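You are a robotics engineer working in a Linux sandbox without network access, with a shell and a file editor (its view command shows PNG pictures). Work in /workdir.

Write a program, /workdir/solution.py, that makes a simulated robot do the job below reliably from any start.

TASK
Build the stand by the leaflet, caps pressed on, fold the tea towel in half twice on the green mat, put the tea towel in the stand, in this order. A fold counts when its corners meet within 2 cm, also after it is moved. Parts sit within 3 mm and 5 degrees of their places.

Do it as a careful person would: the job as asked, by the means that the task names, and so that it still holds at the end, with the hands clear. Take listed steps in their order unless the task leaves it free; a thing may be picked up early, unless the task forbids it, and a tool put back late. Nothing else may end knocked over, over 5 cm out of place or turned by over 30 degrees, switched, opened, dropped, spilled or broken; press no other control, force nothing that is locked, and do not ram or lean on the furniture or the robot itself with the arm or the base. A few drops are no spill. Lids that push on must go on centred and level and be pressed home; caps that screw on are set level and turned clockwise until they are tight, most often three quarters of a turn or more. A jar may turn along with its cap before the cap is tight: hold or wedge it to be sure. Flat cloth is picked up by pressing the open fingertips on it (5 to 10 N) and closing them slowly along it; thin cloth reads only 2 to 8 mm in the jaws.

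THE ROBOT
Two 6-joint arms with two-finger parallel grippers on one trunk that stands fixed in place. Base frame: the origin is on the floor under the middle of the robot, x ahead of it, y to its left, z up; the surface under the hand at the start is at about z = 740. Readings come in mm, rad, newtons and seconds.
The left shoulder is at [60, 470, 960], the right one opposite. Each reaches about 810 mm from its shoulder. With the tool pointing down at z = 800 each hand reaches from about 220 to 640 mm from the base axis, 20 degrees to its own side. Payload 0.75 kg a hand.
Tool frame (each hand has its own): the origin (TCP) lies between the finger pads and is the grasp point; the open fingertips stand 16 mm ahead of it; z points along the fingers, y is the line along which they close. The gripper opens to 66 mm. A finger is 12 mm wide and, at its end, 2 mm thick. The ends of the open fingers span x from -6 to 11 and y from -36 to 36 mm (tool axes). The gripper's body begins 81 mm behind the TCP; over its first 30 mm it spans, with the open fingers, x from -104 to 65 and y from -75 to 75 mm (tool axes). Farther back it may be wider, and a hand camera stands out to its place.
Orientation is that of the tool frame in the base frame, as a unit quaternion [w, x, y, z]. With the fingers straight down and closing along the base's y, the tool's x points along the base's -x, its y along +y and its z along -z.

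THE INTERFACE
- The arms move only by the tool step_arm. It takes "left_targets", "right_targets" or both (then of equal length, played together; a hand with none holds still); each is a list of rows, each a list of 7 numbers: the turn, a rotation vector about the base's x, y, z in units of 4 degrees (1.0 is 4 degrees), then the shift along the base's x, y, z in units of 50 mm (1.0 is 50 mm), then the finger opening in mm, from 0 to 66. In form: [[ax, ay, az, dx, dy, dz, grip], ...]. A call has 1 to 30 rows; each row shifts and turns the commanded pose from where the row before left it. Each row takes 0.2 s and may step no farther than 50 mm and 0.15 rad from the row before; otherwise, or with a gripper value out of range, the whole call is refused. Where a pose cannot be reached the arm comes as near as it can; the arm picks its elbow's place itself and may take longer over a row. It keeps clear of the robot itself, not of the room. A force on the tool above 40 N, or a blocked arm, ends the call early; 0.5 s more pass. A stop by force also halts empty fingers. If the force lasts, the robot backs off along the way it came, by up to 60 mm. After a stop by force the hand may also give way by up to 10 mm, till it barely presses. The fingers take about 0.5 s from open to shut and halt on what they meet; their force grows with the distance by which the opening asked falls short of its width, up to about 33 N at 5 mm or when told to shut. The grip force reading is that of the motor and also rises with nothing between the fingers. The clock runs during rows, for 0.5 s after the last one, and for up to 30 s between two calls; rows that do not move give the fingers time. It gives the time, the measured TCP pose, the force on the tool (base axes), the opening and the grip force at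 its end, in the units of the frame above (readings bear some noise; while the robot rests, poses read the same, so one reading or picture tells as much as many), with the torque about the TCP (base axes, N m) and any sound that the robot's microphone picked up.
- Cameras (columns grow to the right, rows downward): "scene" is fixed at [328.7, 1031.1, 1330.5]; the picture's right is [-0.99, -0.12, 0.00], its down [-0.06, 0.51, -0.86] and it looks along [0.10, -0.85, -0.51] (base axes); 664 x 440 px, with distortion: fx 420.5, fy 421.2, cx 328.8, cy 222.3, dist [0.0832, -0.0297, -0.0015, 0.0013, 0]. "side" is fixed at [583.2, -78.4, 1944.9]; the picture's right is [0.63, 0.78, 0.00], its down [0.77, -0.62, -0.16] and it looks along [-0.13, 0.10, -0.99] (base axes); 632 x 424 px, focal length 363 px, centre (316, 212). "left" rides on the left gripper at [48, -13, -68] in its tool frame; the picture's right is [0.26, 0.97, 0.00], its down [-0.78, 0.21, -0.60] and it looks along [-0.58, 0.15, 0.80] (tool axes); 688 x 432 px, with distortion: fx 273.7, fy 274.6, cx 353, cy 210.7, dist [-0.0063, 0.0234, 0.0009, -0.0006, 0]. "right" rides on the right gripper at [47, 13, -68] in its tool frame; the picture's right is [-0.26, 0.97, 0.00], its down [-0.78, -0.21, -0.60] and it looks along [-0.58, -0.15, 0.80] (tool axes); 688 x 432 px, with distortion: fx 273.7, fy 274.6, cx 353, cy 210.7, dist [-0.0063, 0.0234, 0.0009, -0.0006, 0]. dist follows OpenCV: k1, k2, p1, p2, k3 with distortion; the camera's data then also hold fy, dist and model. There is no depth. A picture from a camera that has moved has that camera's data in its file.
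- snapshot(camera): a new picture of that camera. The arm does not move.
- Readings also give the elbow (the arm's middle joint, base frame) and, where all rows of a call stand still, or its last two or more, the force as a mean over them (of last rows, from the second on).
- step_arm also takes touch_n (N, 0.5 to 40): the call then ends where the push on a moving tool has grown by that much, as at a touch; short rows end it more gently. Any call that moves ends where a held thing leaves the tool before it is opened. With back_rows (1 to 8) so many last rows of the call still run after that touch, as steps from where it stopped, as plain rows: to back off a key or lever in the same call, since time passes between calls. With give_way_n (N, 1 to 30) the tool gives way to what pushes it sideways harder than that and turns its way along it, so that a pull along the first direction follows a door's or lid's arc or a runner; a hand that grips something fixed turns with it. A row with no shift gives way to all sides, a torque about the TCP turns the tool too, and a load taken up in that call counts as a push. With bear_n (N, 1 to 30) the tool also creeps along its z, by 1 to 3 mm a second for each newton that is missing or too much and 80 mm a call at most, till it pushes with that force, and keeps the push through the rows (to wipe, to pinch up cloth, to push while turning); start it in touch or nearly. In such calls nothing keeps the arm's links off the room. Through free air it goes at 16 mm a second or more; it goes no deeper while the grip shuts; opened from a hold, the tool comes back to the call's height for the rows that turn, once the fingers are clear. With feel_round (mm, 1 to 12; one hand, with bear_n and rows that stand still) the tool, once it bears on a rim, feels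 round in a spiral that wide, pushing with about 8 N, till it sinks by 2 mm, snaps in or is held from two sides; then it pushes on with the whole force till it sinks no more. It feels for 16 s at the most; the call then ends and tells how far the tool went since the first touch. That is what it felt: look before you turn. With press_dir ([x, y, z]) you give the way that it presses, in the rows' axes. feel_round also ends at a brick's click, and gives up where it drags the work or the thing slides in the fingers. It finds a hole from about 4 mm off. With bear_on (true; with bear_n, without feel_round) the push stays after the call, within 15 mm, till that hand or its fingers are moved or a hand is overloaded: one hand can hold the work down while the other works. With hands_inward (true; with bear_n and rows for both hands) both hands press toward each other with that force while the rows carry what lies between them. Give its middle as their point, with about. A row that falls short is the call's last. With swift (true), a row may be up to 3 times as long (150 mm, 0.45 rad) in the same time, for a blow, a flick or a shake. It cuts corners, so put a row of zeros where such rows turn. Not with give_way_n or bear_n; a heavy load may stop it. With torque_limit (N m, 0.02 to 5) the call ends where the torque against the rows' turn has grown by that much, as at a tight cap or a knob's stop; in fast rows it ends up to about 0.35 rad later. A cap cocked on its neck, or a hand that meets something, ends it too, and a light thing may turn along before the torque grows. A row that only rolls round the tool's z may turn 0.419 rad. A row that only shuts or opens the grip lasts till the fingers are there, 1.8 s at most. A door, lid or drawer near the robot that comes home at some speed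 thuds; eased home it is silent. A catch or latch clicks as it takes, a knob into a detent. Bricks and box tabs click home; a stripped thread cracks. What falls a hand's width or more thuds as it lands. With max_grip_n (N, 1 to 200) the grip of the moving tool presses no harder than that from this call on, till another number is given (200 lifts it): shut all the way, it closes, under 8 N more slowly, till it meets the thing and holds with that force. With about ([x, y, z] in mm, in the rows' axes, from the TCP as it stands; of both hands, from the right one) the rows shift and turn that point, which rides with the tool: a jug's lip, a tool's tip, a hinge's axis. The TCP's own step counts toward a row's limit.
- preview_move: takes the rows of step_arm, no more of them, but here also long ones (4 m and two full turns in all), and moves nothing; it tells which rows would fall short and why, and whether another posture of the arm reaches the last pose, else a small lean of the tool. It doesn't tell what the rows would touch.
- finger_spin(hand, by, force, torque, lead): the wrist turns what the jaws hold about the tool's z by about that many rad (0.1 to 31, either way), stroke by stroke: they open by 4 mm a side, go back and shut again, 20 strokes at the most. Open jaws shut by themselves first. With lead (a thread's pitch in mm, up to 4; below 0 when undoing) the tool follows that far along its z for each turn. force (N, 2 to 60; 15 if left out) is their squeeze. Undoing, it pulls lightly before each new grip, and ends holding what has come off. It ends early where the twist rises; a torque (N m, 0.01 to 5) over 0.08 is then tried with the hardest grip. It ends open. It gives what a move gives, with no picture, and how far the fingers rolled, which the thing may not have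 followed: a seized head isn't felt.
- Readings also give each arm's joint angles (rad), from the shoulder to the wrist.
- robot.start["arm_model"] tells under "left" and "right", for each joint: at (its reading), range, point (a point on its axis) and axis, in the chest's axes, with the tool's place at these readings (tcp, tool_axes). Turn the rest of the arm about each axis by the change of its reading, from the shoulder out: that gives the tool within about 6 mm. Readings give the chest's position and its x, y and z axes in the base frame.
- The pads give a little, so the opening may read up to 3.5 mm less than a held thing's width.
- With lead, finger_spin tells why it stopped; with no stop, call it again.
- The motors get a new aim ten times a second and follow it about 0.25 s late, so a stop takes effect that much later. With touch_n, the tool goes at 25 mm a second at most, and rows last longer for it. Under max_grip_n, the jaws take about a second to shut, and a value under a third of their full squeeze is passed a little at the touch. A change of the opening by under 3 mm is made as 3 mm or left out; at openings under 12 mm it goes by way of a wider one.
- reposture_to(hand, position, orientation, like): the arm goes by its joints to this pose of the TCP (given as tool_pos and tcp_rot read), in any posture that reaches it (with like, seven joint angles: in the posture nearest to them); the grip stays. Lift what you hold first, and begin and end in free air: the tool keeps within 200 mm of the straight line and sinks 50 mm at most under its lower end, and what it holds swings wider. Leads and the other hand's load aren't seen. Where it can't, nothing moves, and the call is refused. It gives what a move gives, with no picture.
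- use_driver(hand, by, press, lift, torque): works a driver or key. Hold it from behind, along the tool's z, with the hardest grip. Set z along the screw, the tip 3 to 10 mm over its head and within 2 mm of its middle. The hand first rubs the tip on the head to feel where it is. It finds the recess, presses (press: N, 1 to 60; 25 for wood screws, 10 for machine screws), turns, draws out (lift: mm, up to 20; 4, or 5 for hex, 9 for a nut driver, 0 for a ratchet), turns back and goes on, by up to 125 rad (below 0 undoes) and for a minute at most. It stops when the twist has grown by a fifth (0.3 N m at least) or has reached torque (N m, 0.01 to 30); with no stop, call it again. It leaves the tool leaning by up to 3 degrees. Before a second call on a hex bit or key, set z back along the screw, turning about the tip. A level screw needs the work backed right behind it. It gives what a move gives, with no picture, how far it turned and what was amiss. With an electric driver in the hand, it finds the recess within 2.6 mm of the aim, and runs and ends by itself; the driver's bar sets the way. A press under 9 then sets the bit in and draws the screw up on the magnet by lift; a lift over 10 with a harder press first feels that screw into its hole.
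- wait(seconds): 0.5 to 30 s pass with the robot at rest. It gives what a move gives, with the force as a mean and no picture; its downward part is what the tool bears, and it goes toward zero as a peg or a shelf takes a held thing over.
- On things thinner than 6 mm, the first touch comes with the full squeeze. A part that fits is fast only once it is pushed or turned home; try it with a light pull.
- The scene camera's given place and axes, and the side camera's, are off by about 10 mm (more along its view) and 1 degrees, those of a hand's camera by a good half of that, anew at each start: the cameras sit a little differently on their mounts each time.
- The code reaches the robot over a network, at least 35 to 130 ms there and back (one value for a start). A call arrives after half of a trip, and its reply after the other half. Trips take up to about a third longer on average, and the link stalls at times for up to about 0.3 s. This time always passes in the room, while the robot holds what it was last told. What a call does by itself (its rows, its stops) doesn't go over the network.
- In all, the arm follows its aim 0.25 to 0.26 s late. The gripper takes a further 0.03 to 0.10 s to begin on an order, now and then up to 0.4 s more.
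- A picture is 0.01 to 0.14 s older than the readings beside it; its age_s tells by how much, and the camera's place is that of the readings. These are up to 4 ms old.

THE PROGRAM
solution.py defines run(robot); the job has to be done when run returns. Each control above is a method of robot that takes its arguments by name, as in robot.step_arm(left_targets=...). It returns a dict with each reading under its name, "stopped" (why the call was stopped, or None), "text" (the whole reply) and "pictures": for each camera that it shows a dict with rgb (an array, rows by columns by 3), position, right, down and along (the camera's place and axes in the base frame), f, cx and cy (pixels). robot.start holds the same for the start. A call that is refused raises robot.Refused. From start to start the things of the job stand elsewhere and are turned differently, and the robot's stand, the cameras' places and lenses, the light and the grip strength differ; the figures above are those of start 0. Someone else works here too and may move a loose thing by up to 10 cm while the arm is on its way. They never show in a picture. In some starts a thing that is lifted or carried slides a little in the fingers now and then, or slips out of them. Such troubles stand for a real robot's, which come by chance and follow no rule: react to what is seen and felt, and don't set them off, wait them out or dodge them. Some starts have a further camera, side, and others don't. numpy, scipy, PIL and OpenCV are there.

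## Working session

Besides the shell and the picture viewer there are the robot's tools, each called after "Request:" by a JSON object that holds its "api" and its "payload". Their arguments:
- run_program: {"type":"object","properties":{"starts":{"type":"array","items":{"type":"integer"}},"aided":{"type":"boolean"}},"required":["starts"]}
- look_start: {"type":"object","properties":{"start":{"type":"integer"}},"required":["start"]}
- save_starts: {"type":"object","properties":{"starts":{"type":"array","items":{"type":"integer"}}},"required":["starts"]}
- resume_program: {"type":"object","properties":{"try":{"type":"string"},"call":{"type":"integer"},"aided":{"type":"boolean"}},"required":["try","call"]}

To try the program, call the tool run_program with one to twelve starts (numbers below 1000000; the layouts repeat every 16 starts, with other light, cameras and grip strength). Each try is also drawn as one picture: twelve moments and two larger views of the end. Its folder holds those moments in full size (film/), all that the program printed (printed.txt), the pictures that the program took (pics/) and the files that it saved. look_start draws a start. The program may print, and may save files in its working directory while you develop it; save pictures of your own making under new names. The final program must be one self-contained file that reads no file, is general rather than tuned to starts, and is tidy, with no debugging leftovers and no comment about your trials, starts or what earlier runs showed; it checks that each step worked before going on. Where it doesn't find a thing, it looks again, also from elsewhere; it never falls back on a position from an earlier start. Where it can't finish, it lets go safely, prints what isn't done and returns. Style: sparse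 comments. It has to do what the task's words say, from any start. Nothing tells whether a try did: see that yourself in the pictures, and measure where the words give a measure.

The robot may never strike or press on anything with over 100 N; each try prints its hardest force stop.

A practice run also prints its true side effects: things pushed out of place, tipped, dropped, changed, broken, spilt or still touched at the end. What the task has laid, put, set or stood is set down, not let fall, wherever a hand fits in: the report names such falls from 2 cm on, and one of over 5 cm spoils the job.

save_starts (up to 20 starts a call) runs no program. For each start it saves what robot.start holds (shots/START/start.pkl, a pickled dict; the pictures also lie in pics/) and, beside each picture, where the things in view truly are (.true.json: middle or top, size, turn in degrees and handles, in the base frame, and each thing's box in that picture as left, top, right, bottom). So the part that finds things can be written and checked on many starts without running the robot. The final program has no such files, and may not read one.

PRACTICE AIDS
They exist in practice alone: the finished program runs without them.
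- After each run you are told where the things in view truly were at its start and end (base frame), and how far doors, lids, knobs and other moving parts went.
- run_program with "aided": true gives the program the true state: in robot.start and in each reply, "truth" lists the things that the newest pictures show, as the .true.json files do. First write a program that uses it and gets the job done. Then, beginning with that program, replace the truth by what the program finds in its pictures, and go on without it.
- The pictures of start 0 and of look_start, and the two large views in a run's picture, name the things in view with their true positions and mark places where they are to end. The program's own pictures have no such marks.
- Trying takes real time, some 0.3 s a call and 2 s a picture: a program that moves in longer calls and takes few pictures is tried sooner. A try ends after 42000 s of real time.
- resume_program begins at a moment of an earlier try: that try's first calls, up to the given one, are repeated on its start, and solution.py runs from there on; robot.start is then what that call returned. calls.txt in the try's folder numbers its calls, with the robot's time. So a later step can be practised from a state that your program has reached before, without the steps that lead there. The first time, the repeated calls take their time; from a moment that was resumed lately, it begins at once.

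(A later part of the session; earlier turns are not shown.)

View /workdir/view/a.png

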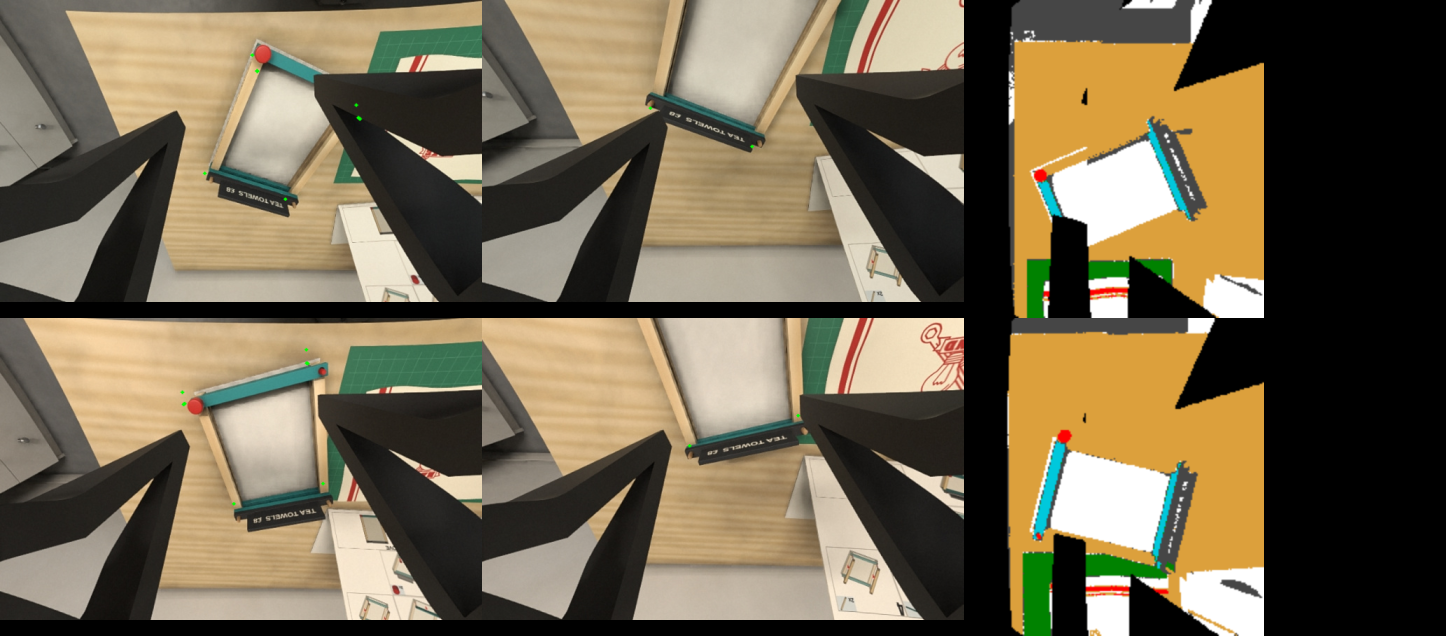

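```bash
cd /workdir/dev && cat ../src/d_fit.py | sed -n 1,75p; cat > t132.py <<'EOF'
from lib import *
import re
for d in sorted(glob.glob('/workdir/runs/14[2-7]*')):
    try: L=open(d+'/log.txt',errors='ignore').read().split('\n')
    except: continue
    want=[];built=0;st=None
    for i,l in enumerate(L):
        m=re.match(r'CHECKPOINT part (\d)',l)
        if m: built=int(m[1])
        m=re.match(r'STAND \[(.*?)\] (\S+)',l)
        if m: st=np.r_[np.array(m[1].split(),float),float(m[2])]
        m=re.match(r'   shot (\d+) right survey t \S+ \[ *(\S+) +(\S+)',l)
        if m and built and float(m[3])<-400: want.append((int(m[1]),built,st))
    if not want: continue
    want=list({w[1]:w for w in want}.values())
    E=[e for e in raw_records(d) if e[0]=='shot' and e[3]=='right' and any(0<=e[1]-w[0]<=3 for w in want)]
    for n,built,st in want:
        S=[shot_of(e) for e in E if 0<=e[1]-n<=3]; level=11*(built//2); mat=frame([440,20,741])
        chart=Chart(*RIGHT_SIDE,3.0); colours = chart.colours(S, BASE + level / 2)
        merits = 1.0 * np.isin(colours, (PALE, TEAL)) - np.isin(colours, (WOOD, GREEN, RED))
        merits = np.where(on_mat(chart, mat, 25), -1, merits)
        pose = raised(best_rectangle(chart, merits, 143, 91 if level else 113, 20, 2.0)[0], BASE)
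        T=frame(st[:3],rz(rad(st[3]))); f=lambda p: xyy(inverse(T)@p)[[0,1,3]].round(1)
        corners=[apply(spot,b) for bar,spot in LEAFLET[:built] for b in bar.shape.blocks]; B=[(p.min(0),p.max(0)) for p in corners]
        rods = [(x, y, 0, WOOD_TOP if x > 0 else RED_TOP, DOWEL) for x in (-DOWEL_X, DOWEL_X) for y in (-DOWEL_Y, DOWEL_Y)]
        shape=Shape([[[-143,-113,-12],[143,113,0]]]+B,rods)
        p2=search(shape,pose,S,np.array([10,14,0,0,0,3]),20000); p2,sup=fit(shape,p2,S,np.array([3, 3, 2, 0.2, 0.2, 1]))
        shafts = [[-DOWEL_X, y, z] for y in (-DOWEL_Y, DOWEL_Y) for z in np.arange(level + 3, RED_TOP, 3)]
        p,reds=find_stand(S,mat,level,*RIGHT_SIDE)
        print(d[14:],built,'rect',f(pose),'old',f(p),round(reds,2),'new',f(p2),round(float(sup),2),share_of(RED,apply(p2,shafts),S).round(2))
EOF
python3 t132.py
```

```text
# ---------------------------------------------------------------- fitting shapes to edges

class Shape:
    """Blocks (low, high), upright rods (x, y, foot, top, radius) and level rings (x, y, z, radius).

    Screens are blocks that only hide.
    """

    def __init__(self, blocks=(), rods=(), rings=(), screens=()):
        self.blocks, self.screens = np.reshape(blocks, (-1, 2, 3)), np.reshape(screens, (-1, 2, 3))
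        self.rods, self.rings = rods, rings
        self.corners = [list(itertools.product(np.linspace(low[0], high[0], 15), *zip(low[1:], high[1:])))
                        for low, high in self.blocks]

    def edges(self, eye):
        """Points on the edges that eye sees, with their directions and the points of close parallel edges."""
        found = []

        def add(points, ways, owner=None, beside=None):
            others = [block for k, block in enumerate(self.blocks) if k != owner] + list(self.screens)
            free = ~hidden(points, eye, others)
            beside = points + 1e3 if beside is None else beside
            found.append(np.stack(np.broadcast_arrays(points, ways, beside), 1)[free])

        for k, (low, high) in enumerate(self.blocks):
            for along, side in itertools.product((0, 1), (0, 1)):
                across, steps = 1 - along, np.arange(low[along] + 2.5, high[along] - 2, 4.0)
                top = np.tile([low, high][side], (len(steps), 1)).astype(float)
                top[:, along], top[:, 2] = steps, high[2]
                faces = (eye[across] - top[0, across]) * (2 * side - 1) > 0
                add(top, np.eye(3)[along], k, top - (high - low) * UP if faces else None)
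        for x, y, foot, top, radius in self.rods:
            away = bearing(np.array([x, y]) - eye[:2])
            spread = np.arccos(min(radius / max(norm(eye[:2] - [x, y]), 1e-6), 1))
            if spread > 1:
                for side in (-1, 1):
                    heights = np.arange(foot + 3, top - 1, 2.5)[:, None]
                    add([x, y, 0] + radius * toward(away + side * (np.pi - spread)) + heights * UP, UP)
            turns = away + (np.pi - spread) * np.linspace(-1, 1, 12)
            add(*ring(x, y, top - 1, radius, turns))
        for x, y, z, radius in self.rings:
            add(*ring(x, y, z, radius, np.linspace(0, 2 * np.pi, int(4 * radius), endpoint=False)), 0)
        return np.concatenate(found).transpose(1, 0, 2)


def ring(x, y, z, radius, turns):
    out = np.array([toward(turn) for turn in turns])
    return [x, y, z] + radius * out, np.cross(UP, out)


def hidden(points, eye, blocks, margin=0.8):
    out = np.zeros(len(points), bool)
    way = np.where(np.abs(eye - points) < 1e-6, 1e-6, eye - points)
    for low, high in blocks:
        first, second = (low - margin - points) / way, (high + margin - points) / way
        enters, leaves = np.minimum(first, second).max(1), np.maximum(first, second).min(1)
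        out |= (enters < leaves) & (leaves > 0)
    return out


def nudge(pose, change):
    """The pose shifted (mm) and turned (degrees) about its own axes."""
    return pose @ frame(change[:3], spin(rad(change[3:])))


def edge_profiles(shape, pose, shot, reach):
    """Contrast across each edge point in view, and how a change of the pose moves the point across."""
    points, ways, beside = shape.edges(apply(inverse(pose), shot.camera[:3, 3]))
    pixels = shot.project(apply(pose, points))
    ways = shot.project(apply(pose, points + 0.1 * ways)) - pixels
    ways /= np.maximum(norm(ways, axis=1, keepdims=True), 1e-9)
    across = ways[:, ::-1] * [-1, 1]
    gap = np.abs(((shot.project(apply(pose, beside)) - pixels) * across).sum(1))
142_start234 9 rect [-1.9  2.9 -0.6] old [ 0.9 -3.   1.5] 0.5 new [-1.   2.7 -0.2] 0.65 1.0
142_start238 6 rect [ 0.2 -0.6  0.4] old [-0.4  0.3  0.1] 1.0 new [ 0.1 -0.3  0.1] 0.76 1.0
142_start242 9 rect [-7.1  1.9 -0.5] old [-7.5  6.  -2.3] 0.0 new [-0.9  0.6  0.2] 0.67 1.0
142_start243 5 rect [-0.1  2.2 -0.6] old [-0.6  0.8 -0. ] 1.0 new [-0.6  1.2 -0.1] 0.77 1.0
143_start246 5 rect [0.6 0.2 0.9] old [ 0.2 -0.6  0.1] 1.0 new [ 0.7 -0.5  0.2] 0.77 1.0
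143_start251 1 rect [-2.2 -2.3 -0.1] old [-0.5  0.   0.1] 1.0 new [-0.6 -0.3  0.1] 0.66 1.0
143_start252 4 rect [ 0.3 -1.7  0. ] old [-0.4 -0.4  0.1] 1.0 new [-0.1 -0.7  0.1] 0.79 1.0
143_start256 3 rect [ 0.8  2.4 -0.3] old [-0.3  0.2 -0.1] 1.0 new [-0.4  0.1 -0.1] 0.81 1.0
143_start256 4 rect [-1.8  2.6 -0.5] old [ 0.1  0.5 -0.1] 1.0 new [-0.1  0.4 -0.1] 0.81 1.0
144_start258 4 rect [ 2.4 -0.2  0.8] old [-0.  -0.4  0.2] 1.0 new [-0.2 -0.1  0.2] 0.7 1.0
144_start260 4 rect [2.  1.2 0.5] old [-0.4 -0.  -0. ] 1.0 new [-0.  -0.   0.1] 0.8 1.0
144_start262 7 rect [ 5.8 -0.9 -0. ] old [ 0.  -0.5  0.1] 1.0 new [ 0.3 -0.2  0.1] 0.71 1.0
144_start264 5 rect [1.1 0.4 0.7] old [0.1 0.  0.2] 0.9 new [ 0.1 -0.   0.2] 0.79 1.0
144_start267 2 rect [-1.6  2.2 -0. ] old [-0.4  0.9  0. ] 1.0 new [-0.4  1.   0. ] 0.73 1.0
144_start267 5 rect [-0.7  3.4  0. ] old [-0.8  0.9  0. ] 1.0 new [-1.   1.3  0.1] 0.83 1.0
144_start267 9 rect [-3.3 -3.8  0. ] old [-1.2 -1.4  0.3] 1.0 new [-3.1 -3.7  1.6] 0.69 1.0
144_start268 1 rect [-1.6 18.1 -0. ] old [-0.5 15.7  0. ] 0.06 new [-0.5 -0.4  0.1] 0.85 1.0
144_start269 3 rect [ 0.6  0.5 -0.8] old [-0.3 -0.   0.1] 1.0 new [-0.4  0.1  0.1] 0.78 1.0
144_start269 9 rect [ -5.5 -10.    0.4] old [ -7.2 -10.8  -0.1] 1.0 new [-6.9 -9.7 -0.1] 0.72 1.0
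147_start270 9 rect [-2.4 -3.6  2.5] old [-1.8 -9.8  3.6] 1.0 new [-3.5 -4.1  2. ] 0.74 1.0
147_start271 1 rect [-2.2  0.8  0.8] old [-0.7  0.7  0. ] 1.0 new [-0.8  0.5  0.1] 0.82 1.0
147_start271 9 rect [26.3 -2.8  0.8] old [23.3 -2.8  0.9] 0.0 new [15.6 -3.4  1.9] 0.5 0.0
147_start275 5 rect [ 1.4  1.5 -0.9] old [1.7 2.7 1.2] 0.8 new [ 0.1  0.5 -0. ] 0.84 1.0
147_start277 1 rect [-1.2 -2.6  0.3] old [ 0.1  0.6 -0.2] 1.0 new [-0.   0.5 -0.2] 0.89 1.0
147_start278 5 rect [ 0.5 -2.2  0.7] old [-0.1 -0.7  0. ] 1.0 new [ 0.  -0.2  0.1] 0.86 1.0
147_start280 5 rect [-0.1  0.5  0.1] old [-0.7 -0.2  0.3] 0.95 new [-0.3 -0.1  0.4] 0.81 0.95
147_start281 1 rect [-3.2 17.3  0. ] old [-3.3 -0.8  0.5] 1.0 new [-2.8 16.3  0.4] 0.51 0.0
147_start281 6 rect [-2.8 -0.8  0.8] old [-2.3 -0.5  0.5] 1.0 new [-1.9 -1.3  0.6] 0.84 1.0
147_start281 9 rect [-7.5 -4.3  1.3] old [-14.8 -15.3   4.3] 0.0 new [-4.5 -2.7  1.2] 0.71 1.0
```

```bash
cd /workdir && sed -n 95,129p src/d_fit.py && python3 - <<'EOF'
exec(open('dev/ed.py').read())
sub('src/e_find.py',
 ("def stand_shape(screens=()):","def stand_shape(blocks=(), screens=()):"),
 ("Shape([[[-143, -113, -12], [143, 113, 0]]], rods, screens=screens)","Shape([[[-143, -113, -12], [143, 113, 0]], *blocks], rods, screens=screens)"),
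 ('''def find_stand(shots, mat, level, low, high):
    """The rough pose of the stand, built up to level, and whether its red dowels are where that puts them."""
    chart = Chart(low, high, 3.0)''','''def find_stand(shots, mat, blocks, low, high):
    """The rough pose of the stand with these blocks on it, and whether its red dowels are where that puts them."""
    chart, level, shape = Chart(low, high, 3.0), min(SLAT_HEIGHT * (len(blocks) // 2), SLATS_TOP), stand_shape(blocks)'''),
 ("""    shape = stand_shape([[[-139, -109, 0], [139, 109, level]]] if level else ())
    pose = search(shape, pose, shots, np.array([10, 14, 0, 0, 0, 3]), 20000)
    pose, _ = fit(shape, pose, shots, np.array([3, 3, 2, 0.2, 0.2, 1]))
""","""    guesses = [search(shape, pose @ frame([x, y, 0]), shots, np.array([10, 14, 0, 0, 0, 3]), 20000)
               for x, y in ((0, 0), (-18, 0), (18, 0), (0, -18), (0, 18))[:5 if blocks else 1]]
    pose, _ = max((fit(shape, guess, shots, np.array([3, 3, 2, 0.2, 0.2, 1])) for guess in guesses), key=lambda option: option[1])
"""))
sub('src/g_build.py',
 ("find_stand(shots, self.mat, SLAT_HEIGHT * (len(self.built) // 2), *RIGHT_SIDE)","find_stand(shots, self.mat, self.blocks(), *RIGHT_SIDE)"),
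 ("""    def stand_shape(self):
        corners = [apply(spot, block) for bar, spot in self.built for block in bar.shape.blocks]
        return stand_shape([(pair.min(0), pair.max(0)) for pair in corners] + [(seat - 11, seat + 11) for seat in self.capped])
""","""    def blocks(self):
        return [np.sort(apply(spot, block), axis=0) for bar, spot in self.built for block in bar.shape.blocks]

    def stand_shape(self):
        \"\"\"Only the base and its dowels tell the exact pose; the parts on it have play.\"\"\"
        return stand_shape(screens=self.blocks() + [(seat - 11, seat + 11) for seat in self.capped])
"""))
EOF
cd dev && python3 - <<'EOF'
s=open('t132.py').read()
s=s[:s.index("        chart=Chart")]+'''        T=frame(st[:3],rz(rad(st[3]))); f=lambda p: xyy(inverse(T)@p)[[0,1,3]].round(1)
        if built not in (1,9): continue
        B=[np.sort(apply(spot,b),axis=0) for bar,spot in LEAFLET[:built] for b in bar.shape.blocks]
        p,reds=find_stand(S,mat,B,*RIGHT_SIDE)
        print(d[14:],built,f(p),round(reds,2))
'''
exec(s)
EOF
```

```text
    before, at, after = (contrast[rows, best + k] for k in (-1, 0, 1))
    offsets = steps[best] + 0.25 * (after - before) / np.maximum(2 * at - before - after, 1e-6) * peak[rows, best]
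    return offsets, peak[rows, best] * at ** 2 / (at ** 2 + 0.06 ** 2)


def search(shape, pose, shots, spread, count=6000):
    """The pose within spread (mm and degrees, own axes) whose edges lie best on those of the pictures."""
    trials = np.random.default_rng(0).uniform(-1, 1, (count, 6)) * spread
    contrast, moves, _ = (np.concatenate(part) for part in zip(*(edge_profiles(shape, pose, shot, 24) for shot in shots)))
    if len(contrast) < 10:
        return pose
    merit = np.pad(cv2.GaussianBlur(contrast ** 2 / (contrast ** 2 + 0.08 ** 2), (9, 1), 0), ((0, 0), (1, 1)))
    rows, best = np.arange(0, len(merit), len(merit) // 300 + 1), np.zeros(6)
    for share in (1.0, 0.3):
        changes = best + share * trials
        columns = np.clip((2 * changes @ moves[rows].T).round().astype(int) + merit.shape[1] // 2, 0, merit.shape[1] - 1)
        best = changes[merit[rows, columns].sum(1).argmax()]
    return nudge(pose, best)


def fit(shape, pose, shots, spread):
    """Refines a pose that is right to some pixels; returns it and the share of its edges that the pictures bear out."""
    total, support = np.zeros(6), 0.0
    for width in (2.0, 1.5, 1.0, 0.8):
        contrast, moves, _ = (np.concatenate(part) for part in zip(*(edge_profiles(shape, pose, shot, 4) for shot in shots)))
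        if len(contrast) < 10:
            return pose, 0.0
        offsets, weights = edge_offsets(contrast, width)
        moves, change = moves * spread, np.zeros(6)
        for _ in range(4):
            trust = weights / (1 + (2 * (offsets - moves @ change) / width) ** 2)
            change = np.linalg.solve((moves.T * trust) @ moves + np.eye(6), (moves.T * trust) @ offsets - total)
        pose, total = nudge(pose, change * spread), total + change
        support = np.mean(weights * (np.abs(offsets - moves @ change) < 1))
    return pose, support
142_start234 9 [-1.   2.7 -0.2] 1.0
142_start242 9 [-0.9  0.6  0.2] 1.0
143_start251 1 [-0.6 -0.3  0.1] 1.0
144_start267 9 [-3.1 -3.7  1.6] 1.0
144_start268 1 [-0.5 -0.4  0.1] 1.0
144_start269 9 [-6.9 -9.7 -0.1] 1.0
147_start270 9 [-3.5 -4.1  2. ] 1.0
147_start271 1 [-0.8  0.5  0.1] 1.0
147_start271 9 [-3.3 -4.   1.7] 1.0
147_start277 1 [-0.   0.5 -0.2] 1.0
147_start281 1 [-3.3 -1.   0.5] 1.0
147_start281 9 [-4.5 -2.7  1.2] 1.0
```

```bash
cd /workdir && python3 - <<'EOF'
exec(open('dev/ed.py').read())
sub('src/g_build.py',
 ("""            pose = search(shape, self.stand, shots, np.array([6, 6, 0, 0, 0, 2]))
            pose, support = fit(shape, pose, shots, np.array([3, 3, 1, 0.1, 0.1, 1]))
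""","""            guesses = [search(form, self.stand, shots, np.array([6, 6, 0, 0, 0, 2])) for form in (shape, stand_shape(self.blocks()))]
            fits = [fit(shape, guess, shots, np.array([3, 3, 1, 0.1, 0.1, 1])) for guess in [self.stand] + guesses]
            pose, support = max(fits, key=lambda option: option[1])
"""))
EOF
cd dev; grep -a -n -E "board|HANDOVER" ../runs/147_start270/log.txt | cut -c1-150; grep -a -h "^   board" ../runs/14[2-7]*/log.txt | awk '{print $NF}' | sort -n | uniq -c | tr '\n' ';'; grep -a -B1 "^   board" ../runs/147_start270/log.txt | grep -a shot
```

```text
37:   board [ 426.43 -360.37  751.75] 0.87957793 0.38
38:BAR price board [ 426.43 -360.37  751.75] 101.44 0.88 1
39:TAKE right price board 7.0 [ 0.06 -1.22 45.78] [-0.  0.]
336:   board [ 477.89 -545.08  739.34] 0.85657245 0.29
337:BAR price board [ 477.89 -545.08  739.34] 11.77 0.86 1
338:TAKE right price board 7.0 [-1.01 -1.96 46.61] [-0.  0.]
349:BAR fallen price board [ 476.77 -527.87  739.86] 14.04 0.82 1
351:BAR fallen price board [ 475.89 -527.42  737.43] 14.1 0.82 1
353:BAR fallen price board [ 481.14 -548.23  738.91] 13.69 0.83 1
359:HANDOVER 7.3 52.4 [ 6.7 -3.8  0. ] [-2.1 -1.3 -2.6]
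361:   board [276.58  -6.34 739.86] 0.9092089 0.42
362:BAR price board [276.58  -6.34 739.86] 89.5 0.91 1
364:   board [276.27  -6.57 739.95] 0.9083339 0.41
365:BAR price board [276.27  -6.57 739.95] 89.51 0.91 1
366:TAKE right price board 7.0 [-1.42 -0.86 46.84] [-0.  0.]
376:PECK price board 0 [-7.32 -6.69] 0.0 [-0.19 -0.62 -0.9  -0.62] [-1.23 -1.35  0.7  -1.36] [1.1 0.6 1. ]
      1 0.16;      2 0.24;      8 0.28;      3 0.29;      3 0.3;      8 0.31;      8 0.32;      5 0.33;      5 0.34;      4 0.35;      7 0.36;      9 0.37;      5 0.38;      8 0.39;      4 0.4;      5 0.41;      6 0.42;      6 0.43;      6 0.44;      5 0.45;      2 0.46;      1 0.47;      1 0.5;      1 0.52;      1 0.53;   shot 67 right bar t 103.6 [ 444.35 -357.06  882.91]
   shot 596 right bar t 1026.5 [ 466.6  -565.34  870.42]
   shot 655 right bar t 1119.1 [295.89  -6.14 869.58]
   shot 658 right bar t 1121.9 [294.5   -8.74 870.18]
```

```bash
cd /workdir/dev && python3 - <<'EOF'
from lib import *
E=[e for e in raw_records('147_start270') if e[0]=='shot' and (e[1] in (67,596,655) or e[2]=='handover' or (e[2]=='stand' and 670<e[1]<700))]
S=[shot_of(e) for e in E][:6]
for s in S: print(s.n,s.tag,[(t.get('centre'),t.get('yaw')) for t in s.truth if 'board' in t['name']])
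grid([s.rgb for s in S],cols=2,labels=[s.n for s in S],scale=0.9)
EOF
```

```text
67 bar [([426.0, -362.0, 778.0], -79.0), ([458.0, 406.0, 744.0], -90.0)]
596 bar [([476.0, -547.0, 766.0], -169.0), ([458.0, 406.0, 744.0], -90.0)]
640 handover [([395.0, -24.0, 923.0], 157.0)]
655 bar [([278.0, -8.0, 766.0], 89.0), ([458.0, 406.0, 744.0], -90.0)]
681 stand [([553.0, -338.0, 822.0], 101.0), ([458.0, 406.0, 744.0], -90.0)]
683 stand [([553.0, -338.0, 822.0], 101.0), ([458.0, 406.0, 744.0], -90.0)]
```

View /workdir/view/a.png

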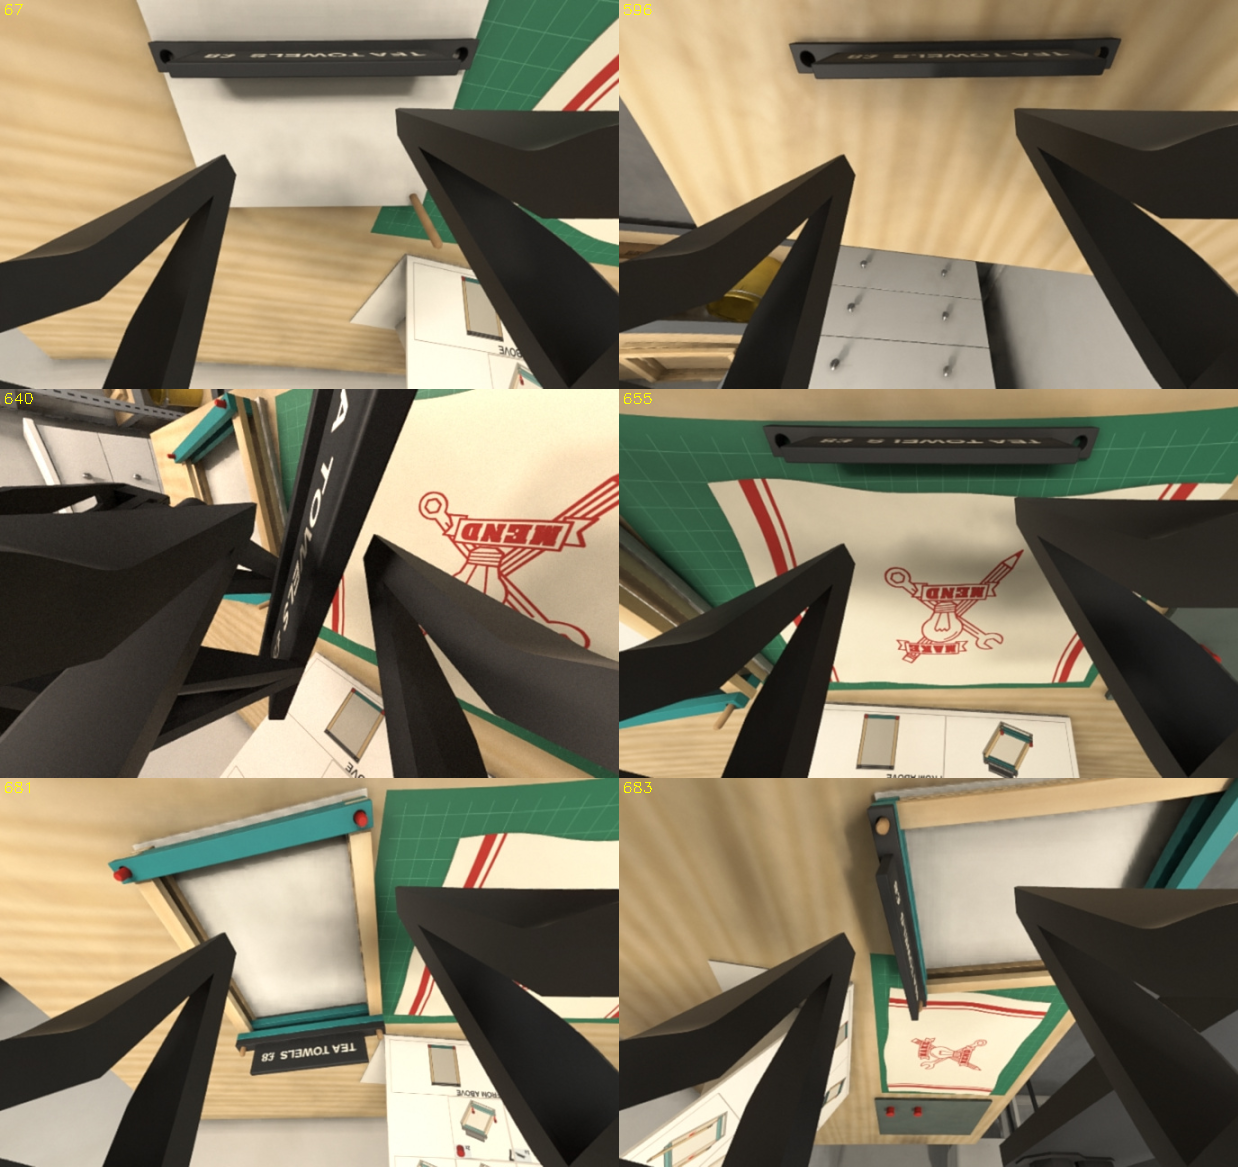

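```bash
cd /workdir && python3 - <<'EOF'
exec(open('dev/ed.py').read())
between('src/e_find.py',"    if bar is FALLEN:\n        return pose, filled","def squared(held)","""    if bar is FALLEN:
        return pose, filled * (support > 0.25)
    return pose if pose[:3, 0] @ near[:3, 0] > 0 else pose @ HALF_TURN, support * (filled > 0.6)


""")
sub('src/e_find.py',(" and its merit. Standing, its lettering faces its own y."," and its merit."))
EOF
grep -n -A6 "if bar is FALLEN:$" src/e_find.py; cd dev; python3 t103.py laid1,done,jogged,steered,stowed,final 147; python3 t119.py 147 | cut -c1-200
```

```text
193:    if bar is FALLEN:
194-        return pose, filled * (support > 0.25)
195-    return pose if pose[:3, 0] @ near[:3, 0] > 0 else pose @ HALF_TURN, support * (filled > 0.6)
196-
197-
198-def squared(held):
199-    """The pose in the hand that the pads give a bar: midway between them and parallel to them."""
270 |L   3 -10 R   8  -3 |s   3   7  -7 e  -2  -3 -20 z10 w23:41 |s   1   6   4 e  -2  -1  -7 z 9 w12:41 |s   1   6   4 e  -1   0  -7 z 9 w12:41 |s  -1   5   4 e  -7  -6 -14 z11 w18:41 |s  -0   7   3 e  -6  -3  -3 z11 w12:41
271 |L   4  -5 R  15   2 |s   4  15   7 e  -2  -8 -25 z 9 w27:41 |s   3  15   7 e   8   9  -0 z11 w18:31 |s   3  15  10 e   5   7  -6 z13 w18:42 |s  -6   9  -4 e  -3  -1 -16 z10 w20:43 |s -10  -2   1 e  -7   5  -9 z28 w34:32
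272 |L   6  -5 R  16   2 |s   6  12   3 e  -1  -7 -28 z10 w30:41 |s   3   8  -0 e   6  29  20 z15 w30:31 |s   3   7   2 e   5  27  15 z16 w28:31 |s  -0   2  -3 e  -4  12  -2 z15 w19:43 |s  -0   1  -5 e  -5  13  11 z 9 w18:32
273 |L  -1  -5 R   6   3 |s  -2   9   5 e  -6 -15 -28 z 8 w30:41 |s  -0  11   5 e  -4  -6 -11 z11 w17:41 |s  -2   9   5 e  -5  -6 -14 z11 w19:41 |s -12  -0  -2 e  -9 -12 -22 z10 w24:41 |s -12   1  -1 e  -8  -7 -10 z12 w16:41
274 |L   3  -5 R  11   4 |s   5   8   1 e  -2 -12 -29 z 9 w31:41 |s  -3   1  -2 e   5   9  -1 z12 w13:42 |s  -3   2  -0 e   3   7  -7 z14 w17:43 |s  -6 -12 -15 e  -5  -8 -26 z11 w32:41 |s  -3  -2  -2 e   0  -1  -8 z12 w15:41
275 |L   0  -8 R  10  -1 |s   1   3  -3 e  -4  -2 -26 z 9 w28:41 |s   0  -0  -3 e  -2   3  -9 z11 w15:41 |s  -1  -1  -3 e  -2   3 -11 z11 w16:43 |s  -3  -9 -10 e  -7  -7 -23 z13 w28:41 |s  -1  -4  -7 e  -4  -2  -8 z13 w17:41
276 |L   6  -7 R   8  -1 |s  10  17   4 e  -5  -5 -22 z12 w26:41 |s  10  19  18 e  -4  -2 -10 z 9 w22:41 |s  11  20  21 e  -3  -0 -11 z11 w26:41 |s   5  12  11 e  -6  -2 -21 z11 w26:41 |s   5  11   8 e  -7  -3 -10 z18 w22:41
277 |L   2  -3 R  14   7 |s   2  10   4 e  -5 -17 -30 z 8 w31:41 |s   4  12   5 e  -2 -10 -13 z 8 w16:31 |s   4  11   7 e  -7 -16 -24 z 9 w27:41 |s   2   7   8 e -11 -18 -33 z 6 w35:41 |s   2   9   9 e -10 -17 -34 z 6 w36:41
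278 |L   0  -8 R   9  -1 |s  -1   9   1 e  -4  -3 -23 z12 w26:41 |s  -2   6   1 e  -1   3  -7 z 8 w12:43 |s  -3   5   2 e  -3   1 -13 z 8 w15:41 |s  -9  -4  -8 e  -5  -4 -20 z 9 w24:41 |s  -6  -3  -6 e  -5  -1  -9 z12 w16:41
279 |L   4  -3 R   6   2 |s   4  13  -6 e  -4 -17 -20 z 8 w22:41 |s   4  15   2 e  -1  -8  -8 z 7 w17:31 |s   5  17   4 e  -1  -8 -11 z 7 w19:31 |s  -6   6  -5 e  -9 -18 -19 z 8 w21:41 |s  -4   9  -2 e  -9 -11 -13 z12 w18:41
281 |L   3  -3 R  13   4 |s   2  -1 -16 e  -2 -12 -34 z20 w43:41 |s   1   7   5 e  -0  -0  -7 z12 w15:41 |s   1   6   4 e  -1  -1  -8 z12 w15:41 |s  -6  -6  -8 e  -8 -10 -25 z11 w28:41 |s  -4  -3  -4 e  -3  -3 -11 z12 w17:41
147 270 l short 18 moved   -1  -2  -4  -7  z    2  10  tip z 4.7 pitch 20
147 270 l short 22 moved    5   6   8  11  z    4   9  tip z 7.3 pitch  0
147 270 l short 16 moved    3   3   5  16  z    4   9  tip z 0.5 pitch  0
147 270 r short 12 moved    8   8  11  20  z    4  11  tip z 1.3 pitch -7
147 271 l short 22 moved    5  14  19  25  z    5   7  tip z 2.1 pitch  0
147 271 l short 14 moved    7   8  10  12  z    4  11  tip z 1.5 pitch  0
147 271 r short 14 moved   -2  -1  -6  -6  z    7  13  tip z 1.3 pitch  0
147 271 r short 16 moved    8   3  18  19  z   32  28  tip z 1.6 pitch  0
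147 272 l short 26 moved    2   7  18  27  z    5   9  tip z 0.9 pitch  0
147 272 l short 16 moved    9  11  16  14  z    5  15  tip z 1.5 pitch  0
147 272 l short 14 moved    1   1  14  19  z    3  15  tip z 2.3 pitch  0
147 272 r short 12 moved   10   9  11  22  z    2   9  tip z 0.9 pitch  0
147 273 l short 22 moved    3   5  12  20  z    4  11  tip z 1.7 pitch  0
147 273 r short 16 moved   15  15  20  26  z    5  12  tip z 2.6 pitch -10
147 274 l short 28 moved    6  14  24  24  z    8  14  tip z 1.9 pitch  0
147 274 l short 16 moved    6   5   9  16  z    6  12  tip z 1.4 pitch  0
147 274 r short 20 moved   -2   1  -1  -1  z    7  12  tip z 1.8 pitch  0
147 274 r short 20 moved   13  17  20  28  z    6  12  tip z 3.5 pitch  0
147 275 l short 24 moved    6   9  10  20  z    4  11  tip z 0.9 pitch  0
147 275 l short 14 moved    7   6   8  10  z    4  11  tip z 1.1 pitch  0
147 275 r short 18 moved   10  13  14  24  z    5  13  tip z 2.7 pitch  0
147 276 l short 20 moved    0  -1  -1  -3  z    7  13  tip z 1.2 pitch  0
147 276 l short 18 moved    0   2   4  16  z    4   9  tip z 1.9 pitch  0
147 276 r short 18 moved   11  10  10  22  z   14  18  tip z 1.9 pitch  0
147 277 l short 26 moved    4   7  11  21  z    4   8  tip z 2.9 pitch 15
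147 278 l short 20 moved    1   5   8  16  z    4   5  tip z 1.0 pitch  0
147 278 l short 10 moved    5   4   4   6  z    4   8  tip z 0.8 pitch  0
147 278 r short 18 moved   11  11  13  20  z    4  12  tip z 0.3 pitch -2
147 279 l short 18 moved   -3  -2  -2  -3  z    4   7  tip z 2.9 pitch 40
147 279 l short 18 moved    9  11  17  21  z    4   7  tip z 1.0 pitch 15
147 279 r short 16 moved   18  18  26  25  z    5  12  tip z 1.0 pitch -17
147 281 l short 26 moved   -1   1  -1   0  z    5  15  tip z 2.5 pitch 40
147 281 l short 28 moved    4   4  14  17  z    5   8  tip z 0.9 pitch  0
147 281 l short 18 moved    2   2   4  15  z    4  12  tip z 0.9 pitch  0
147 281 r short 20 moved    9  13  15  21  z    5  12  tip z 2.3 pitch -5
```

```bash
cd /workdir/dev && for s in 277 271 276; do echo == $s; awk '/CHECKPOINT matching/{p=1} p' ../runs/147_start$s/log.txt | grep -a -E "^(OPEN|JOG|INSIDE|TROUBLE|FOLDED|CLOSED|SCOOP3|STAND|   STOP|   drag)|shot.*(open|jog|stowed)" | cut -c1-170; done
```

```text
== 277
STAND [ 492.79 -483.81  753.74] -5.75 0.8089621 moved [-0.26 -0.11  0.2 ] [ 0.02 -0.01  0.03]
FOLDED [ 387. -108.  741.] 6.0 0.95 moved [2.45 5.76]
   drag [ 15.79 -15.31   0.  ]
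   drag [ 4.29 -7.39  0.  ]
CLOSED [ 503.33 -314.16  741.  ] 36.5 0.69 moved [-0.59  3.49]
SCOOP3 [ 0.    1.2   1.4  13.2   0.49 -1.18 -0.73]
CLOSED [ 499.73 -314.34  741.  ] 36.5 0.64 moved [-3.64  5.41]
SCOOP3 [ 1.8   0.    0.   14.7  -2.19 -0.45 -0.86]
   STOP out of reach ['left hand out of reach, approached as far as the arm can: row 19 (row 19: the arm is stretched; short by 15.0 mm and 0.035 rad)']
TROUBLE 1044 a move was stopped: out of reach | stow watch travel move move_together
STAND [ 492.71 -484.    753.61] -5.67 0.79430425 moved [-0.06 -0.19 -0.13] [ 0.03 -0.    0.08]
FOLDED [ 501. -249.  741.] 46.0 0.83 moved [-35.12 -41.8 ]
   drag [-3.31 22.07  0.  ]
   drag [-3.01  4.59  0.  ]
CLOSED [ 496.25 -294.33  741.  ] 38.0 0.46 moved [ 5.26 23.81]
SCOOP3 [ 3.6   1.8   0.5  14.1   4.58 -3.74  0.66]
   shot 1103 right stowed t 1829.8 [ 491.22 -491.39 1005.42]
   shot 1105 right stowed t 1833.5 [ 484.92 -483.38 1005.59]
INSIDE [28.06 -9.27] 74.0 79.67 0.69 [-58.  78. 139.  42. -83. -60. 114. -96.]
   drag [-1.93  4.92  0.  ]
   drag [-0.8   4.09  0.  ]
   shot 1115 right stowed t 1848.2 [ 491.02 -492.39 1006.58]
   shot 1117 right stowed t 1851.8 [ 484.88 -483.79 1006.71]
INSIDE [ 13.13 -10.75] 86.0 91.67 0.7 [-89.  56. 111.  62. -85. -84. 115. -78.]
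   shot 1121 right open t 1856.9 [ 421.16 -413.12  865.45]
OPEN right [ 407.41 -427.11] 86.0 0.75 -56.0 ledge -12.75 short -23.5
   shot 1126 right stowed t 1860.5 [ 489.69 -489.76 1003.55]
   shot 1128 right stowed t 1864.1 [ 485.69 -483.8  1005.92]
INSIDE [ 13.13 -10.75] 86.0 91.67 0.69 [-89.  56. 111.  62. -85. -84. 115. -78.]
== 271
STAND [ 500.4  -365.96  751.81] -23.88 0.80338496 moved [ 0.72 -0.   -0.55] [-0.02  0.01 -0.07]
FOLDED [399.  36. 741.] -2.0 0.86 moved [ 8.91 25.27]
   drag [ 22.66 -23.59   0.  ]
   drag [ 22.66 -23.59   0.  ]
CLOSED [ 525.42 -184.55  741.  ] 41.0 0.84 moved [-1.59 29.5 ]
   STOP stopped in row 24 (right hand): the held thing left the tool; the commanded pose is now the measured one []
SCOOP3 [ 2.7  -3.6  -3.5  13.4  -1.4  -1.38 -0.96]
   shot 994 right stowed t 1652.1 [ 495.77 -371.94 1004.44]
   shot 996 right stowed t 1655.9 [ 494.14 -362.71 1005.73]
INSIDE [  8.5 -19.2] 66.0 89.88 0.86 [-91.  51. 109.  51. -92. -89. 108. -89.]
   drag [6.81 7.61 0.  ]
   drag [0.03 3.99 0.  ]
   shot 1006 right stowed t 1669.6 [ 496.88 -373.14 1003.04]
   shot 1008 right stowed t 1673.2 [ 494.85 -363.31 1005.94]
INSIDE [ 14.3  -10.07] 66.0 89.88 0.84 [-86.  60. 114.  60. -86. -80. 114. -80.]
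   shot 1012 right open t 1678.3 [ 459.01 -276.05  865.25]
OPEN right [ 447.28 -278.32] 66.0 0.88 0.0 ledge 12.75 short 14.5
   drag [1.68 8.69 0.  ]
   drag [0.39 7.08 0.  ]
JOG [ 0.08 -6.32  1.27] 0.0 10.3
   shot 1022 right jog t 1692.3 [ 482.58 -295.66  769.89]
   shot 1027 right open t 1701.4 [ 459.83 -277.25  865.97]
OPEN right [ 449.62 -276.59] 66.0 0.79 -1.0 ledge 1.5 short 16.5
   drag [-6.31  3.54  0.  ]
   drag [-3.    2.35  0.  ]
JOG [ 1.35 -1.13  1.61] 0.0 10.6
   shot 1038 right jog t 1714.1 [ 439.28 -296.6   770.32]
   shot 1043 right open t 1720.9 [ 462.34 -276.15  865.57]
OPEN right [ 424.86 -275.11] 66.0 0.65 -3.0 ledge 1.75 short 11.5
   shot 1048 right stowed t 1724.5 [ 495.16 -371.14 1004.34]
   shot 1050 right stowed t 1728.2 [ 494.85 -363.11 1005.73]
INSIDE [1.53 3.96] 70.0 93.88 0.77 [-103.   67.   97.   81.  -94.  -73.  106.  -59.]
== 276
STAND [ 425.71 -321.26  752.66] -3.95 0.89023495 moved [-0.04  0.15  0.13] [ 0.02 -0.    0.03]
FOLDED [369.  57. 741.] -2.0 0.89 moved [ 4.49 12.  ]
   drag [ 22.91 -17.13   0.  ]
   drag [ 22.91 -17.13   0.  ]
CLOSED [ 418.86 -139.83  741.  ] 41.0 0.81 moved [-5.73 21.02]
   STOP stopped in row 20 (right hand): the held thing left the tool; the commanded pose is now the measured one []
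   STOP stopped in row 5 (right hand): the held thing left the tool; the commanded pose is now the measured one []
SCOOP3 [ 4.    1.6   0.1  13.5   0.88 -1.52 -0.71]
   shot 872 right stowed t 1529.1 [ 424.   -329.63 1003.6 ]
   shot 874 right stowed t 1532.9 [ 418.2  -320.82 1004.53]
INSIDE [21.57 -7.53] 84.0 87.95 0.92 [-76.  66. 124.  59. -81. -74. 119. -81.]
   shot 877 right open t 1537.5 [ 365.45 -245.89  865.07]
OPEN right [ 353.04 -250.57] 84.0 0.91 -1.0 ledge 1.5 short 17.5
   STOP stopped in row 8 (right hand): the held thing left the tool; the commanded pose is now the measured one []
   drag [-4.45  0.54  0.  ]
   drag [-3.68  0.54  0.  ]
JOG [ 0.25 -0.19  1.94] 0.0 8.6
   shot 890 right jog t 1552.8 [ 348.04 -272.36  770.65]
   shot 894 right open t 1559.0 [ 365.04 -247.1   865.57]
OPEN right [ 342.61 -249.27] 84.0 0.89 -1.0 ledge 3.0 short 4.5
   shot 899 right stowed t 1562.9 [ 423.3  -328.64 1003.75]
   shot 901 right stowed t 1566.9 [ 418.11 -319.81 1004.6 ]
INSIDE [ 9.19 -2.37] 84.0 87.95 0.87 [-88.  71. 112.  64. -93. -69. 107. -76.]
```

```bash
cd /workdir/dev && cat > t133.py <<'EOF'
from lib import *
# usage: t133.py RUN S:call,call ...
ims=[];lab=[]
for a in sys.argv[2:]:
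    s,cs=a.split(':'); cs=list(map(int,cs.split(',')))
    for e in raw_records(f'{sys.argv[1]}_start{s}'):
        if e[0]=='shot' and e[1] in cs: ims.append(shot_of(e).rgb); lab.append(f'{s}:{e[1]}')
grid(ims,cols=3 if len(ims)>4 else 2,labels=lab,scale=0.75 if len(ims)>4 else 1)
EOF
python3 t133.py 147 277:1121 271:1027,1038,1043,1050 276:877,890,894,901
```

```text
(no output)
```

View /workdir/view/a.png

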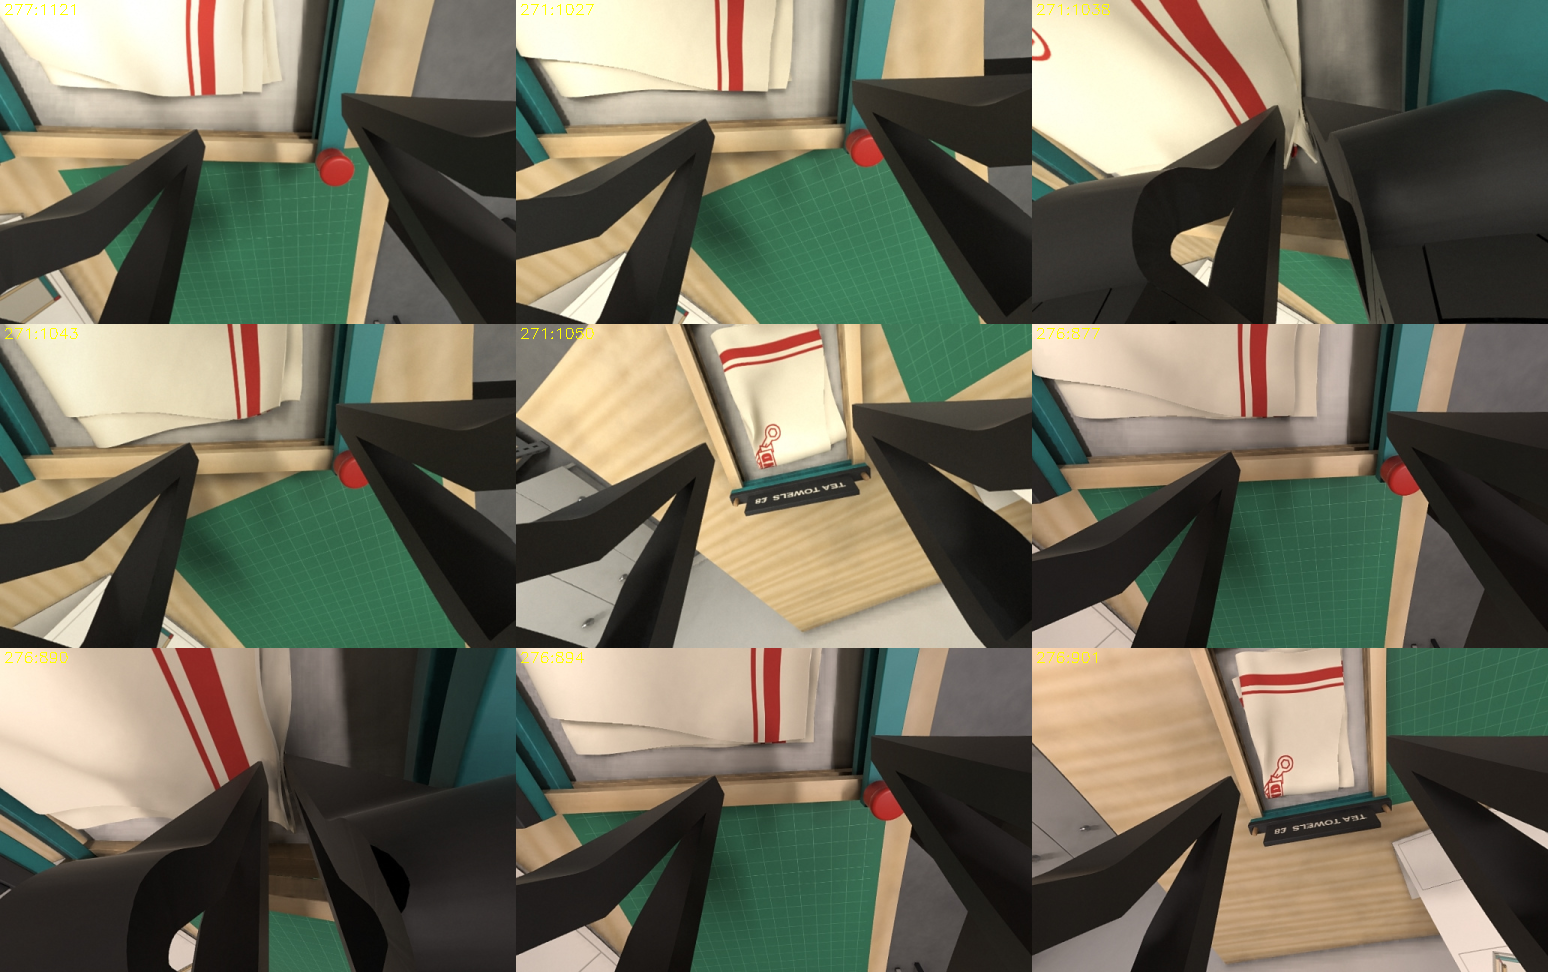

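```bash
cd /workdir/dev && cat t119.py; cat t129.py; cat t128.py
```

```text
# per jog: moves of L1..L4 along e
import re,sys,glob,numpy as np
for r in sys.argv[1:]:
  for d in sorted(glob.glob(f'/workdir/runs/{r}*')):
    L=open(d+'/log.txt').read().split('\n'); f=lambda v:''.join(f'{x:4.0f}' for x in v)
    far=max([0]+[k for k,m in enumerate(L) if m.startswith('FAR [')])
    out=''
    for i,l in enumerate(L):
        if not l.startswith('JOG') or i<far: continue
        b=[m for m in L[:i] if m.startswith('PEEK')][-1]; a=[m for m in L[i:] if m.startswith('PEEK')][0]
        o=[m for m in L[:i] if m.startswith('OPEN')][-1]; ang=np.radians(float(o.split(']')[1].split()[0])); sh=float(o.split()[-1])
        if ' side0' in b: continue
        c0,c1=[np.array(eval(m.split()[3]),float)[[0,3,2,1]] for m in (b,a)]
        q=c1-c0; e=-q[:,0]*np.sin(ang)+q[:,1]*np.cos(ang)
        v=[float(x) for x in re.findall(r'-?\d+\.\d*',l)]
        print(d[14:17],d[-3:],o[5],'short%3.0f'%sh,'moved',f(e),' z',f(c1[2:,2]-c1[0,2]),' tip z %.1f pitch %2.0f'%(v[2],v[3]))
from lib import *
import pickle
D=pickle.load(open('/workdir/view/standshots.pkl','rb'))
I=[];L=[]
for d,e,stand,o in D:
    if d[-3:]+':%d'%e[1] in sys.argv[1:]:
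        s=shot_of(e); v=StandView([s],frame([435,0,740]),stand)
        m=np.isin(s.colours,(PALE,RED,WOOD)); im=s.rgb.copy(); im[~m]=(im[~m]*[0.5,0.5,1]).astype(np.uint8)
        I.append(cv2.resize(im[:260,160:520],None,fx=1.1,fy=1.1)); L.append(d[-3:]+' %d'%s.n)
grid(I,cols=3,labels=L,scale=1)
# collects right-arm 'open' and 'stowed' shots with the stand pose into one small pickle
from lib import *
import pickle,re
out=[]
for d in sorted(glob.glob('/workdir/runs/14[0-9]*')+glob.glob('/workdir/runs/15[0-9]*')):
    try: L=open(d+'/log.txt').read().split('\n')
    except: continue
    if not any(l.startswith('OPEN right') for l in L): continue
    O={int(L[i-1].split()[1]):l for i,l in enumerate(L) if l.startswith('OPEN')}
    stand=None
    for e in raw_records(d):
        if e[0]=='stand': stand=e[2]
        if e[0]=='shot' and e[2] in('open','stowed') and e[8]: out.append((d[14:],e,stand,O.get(e[1])))
pickle.dump(out,open('/workdir/view/standshots.pkl','wb')); print(len(out))
```

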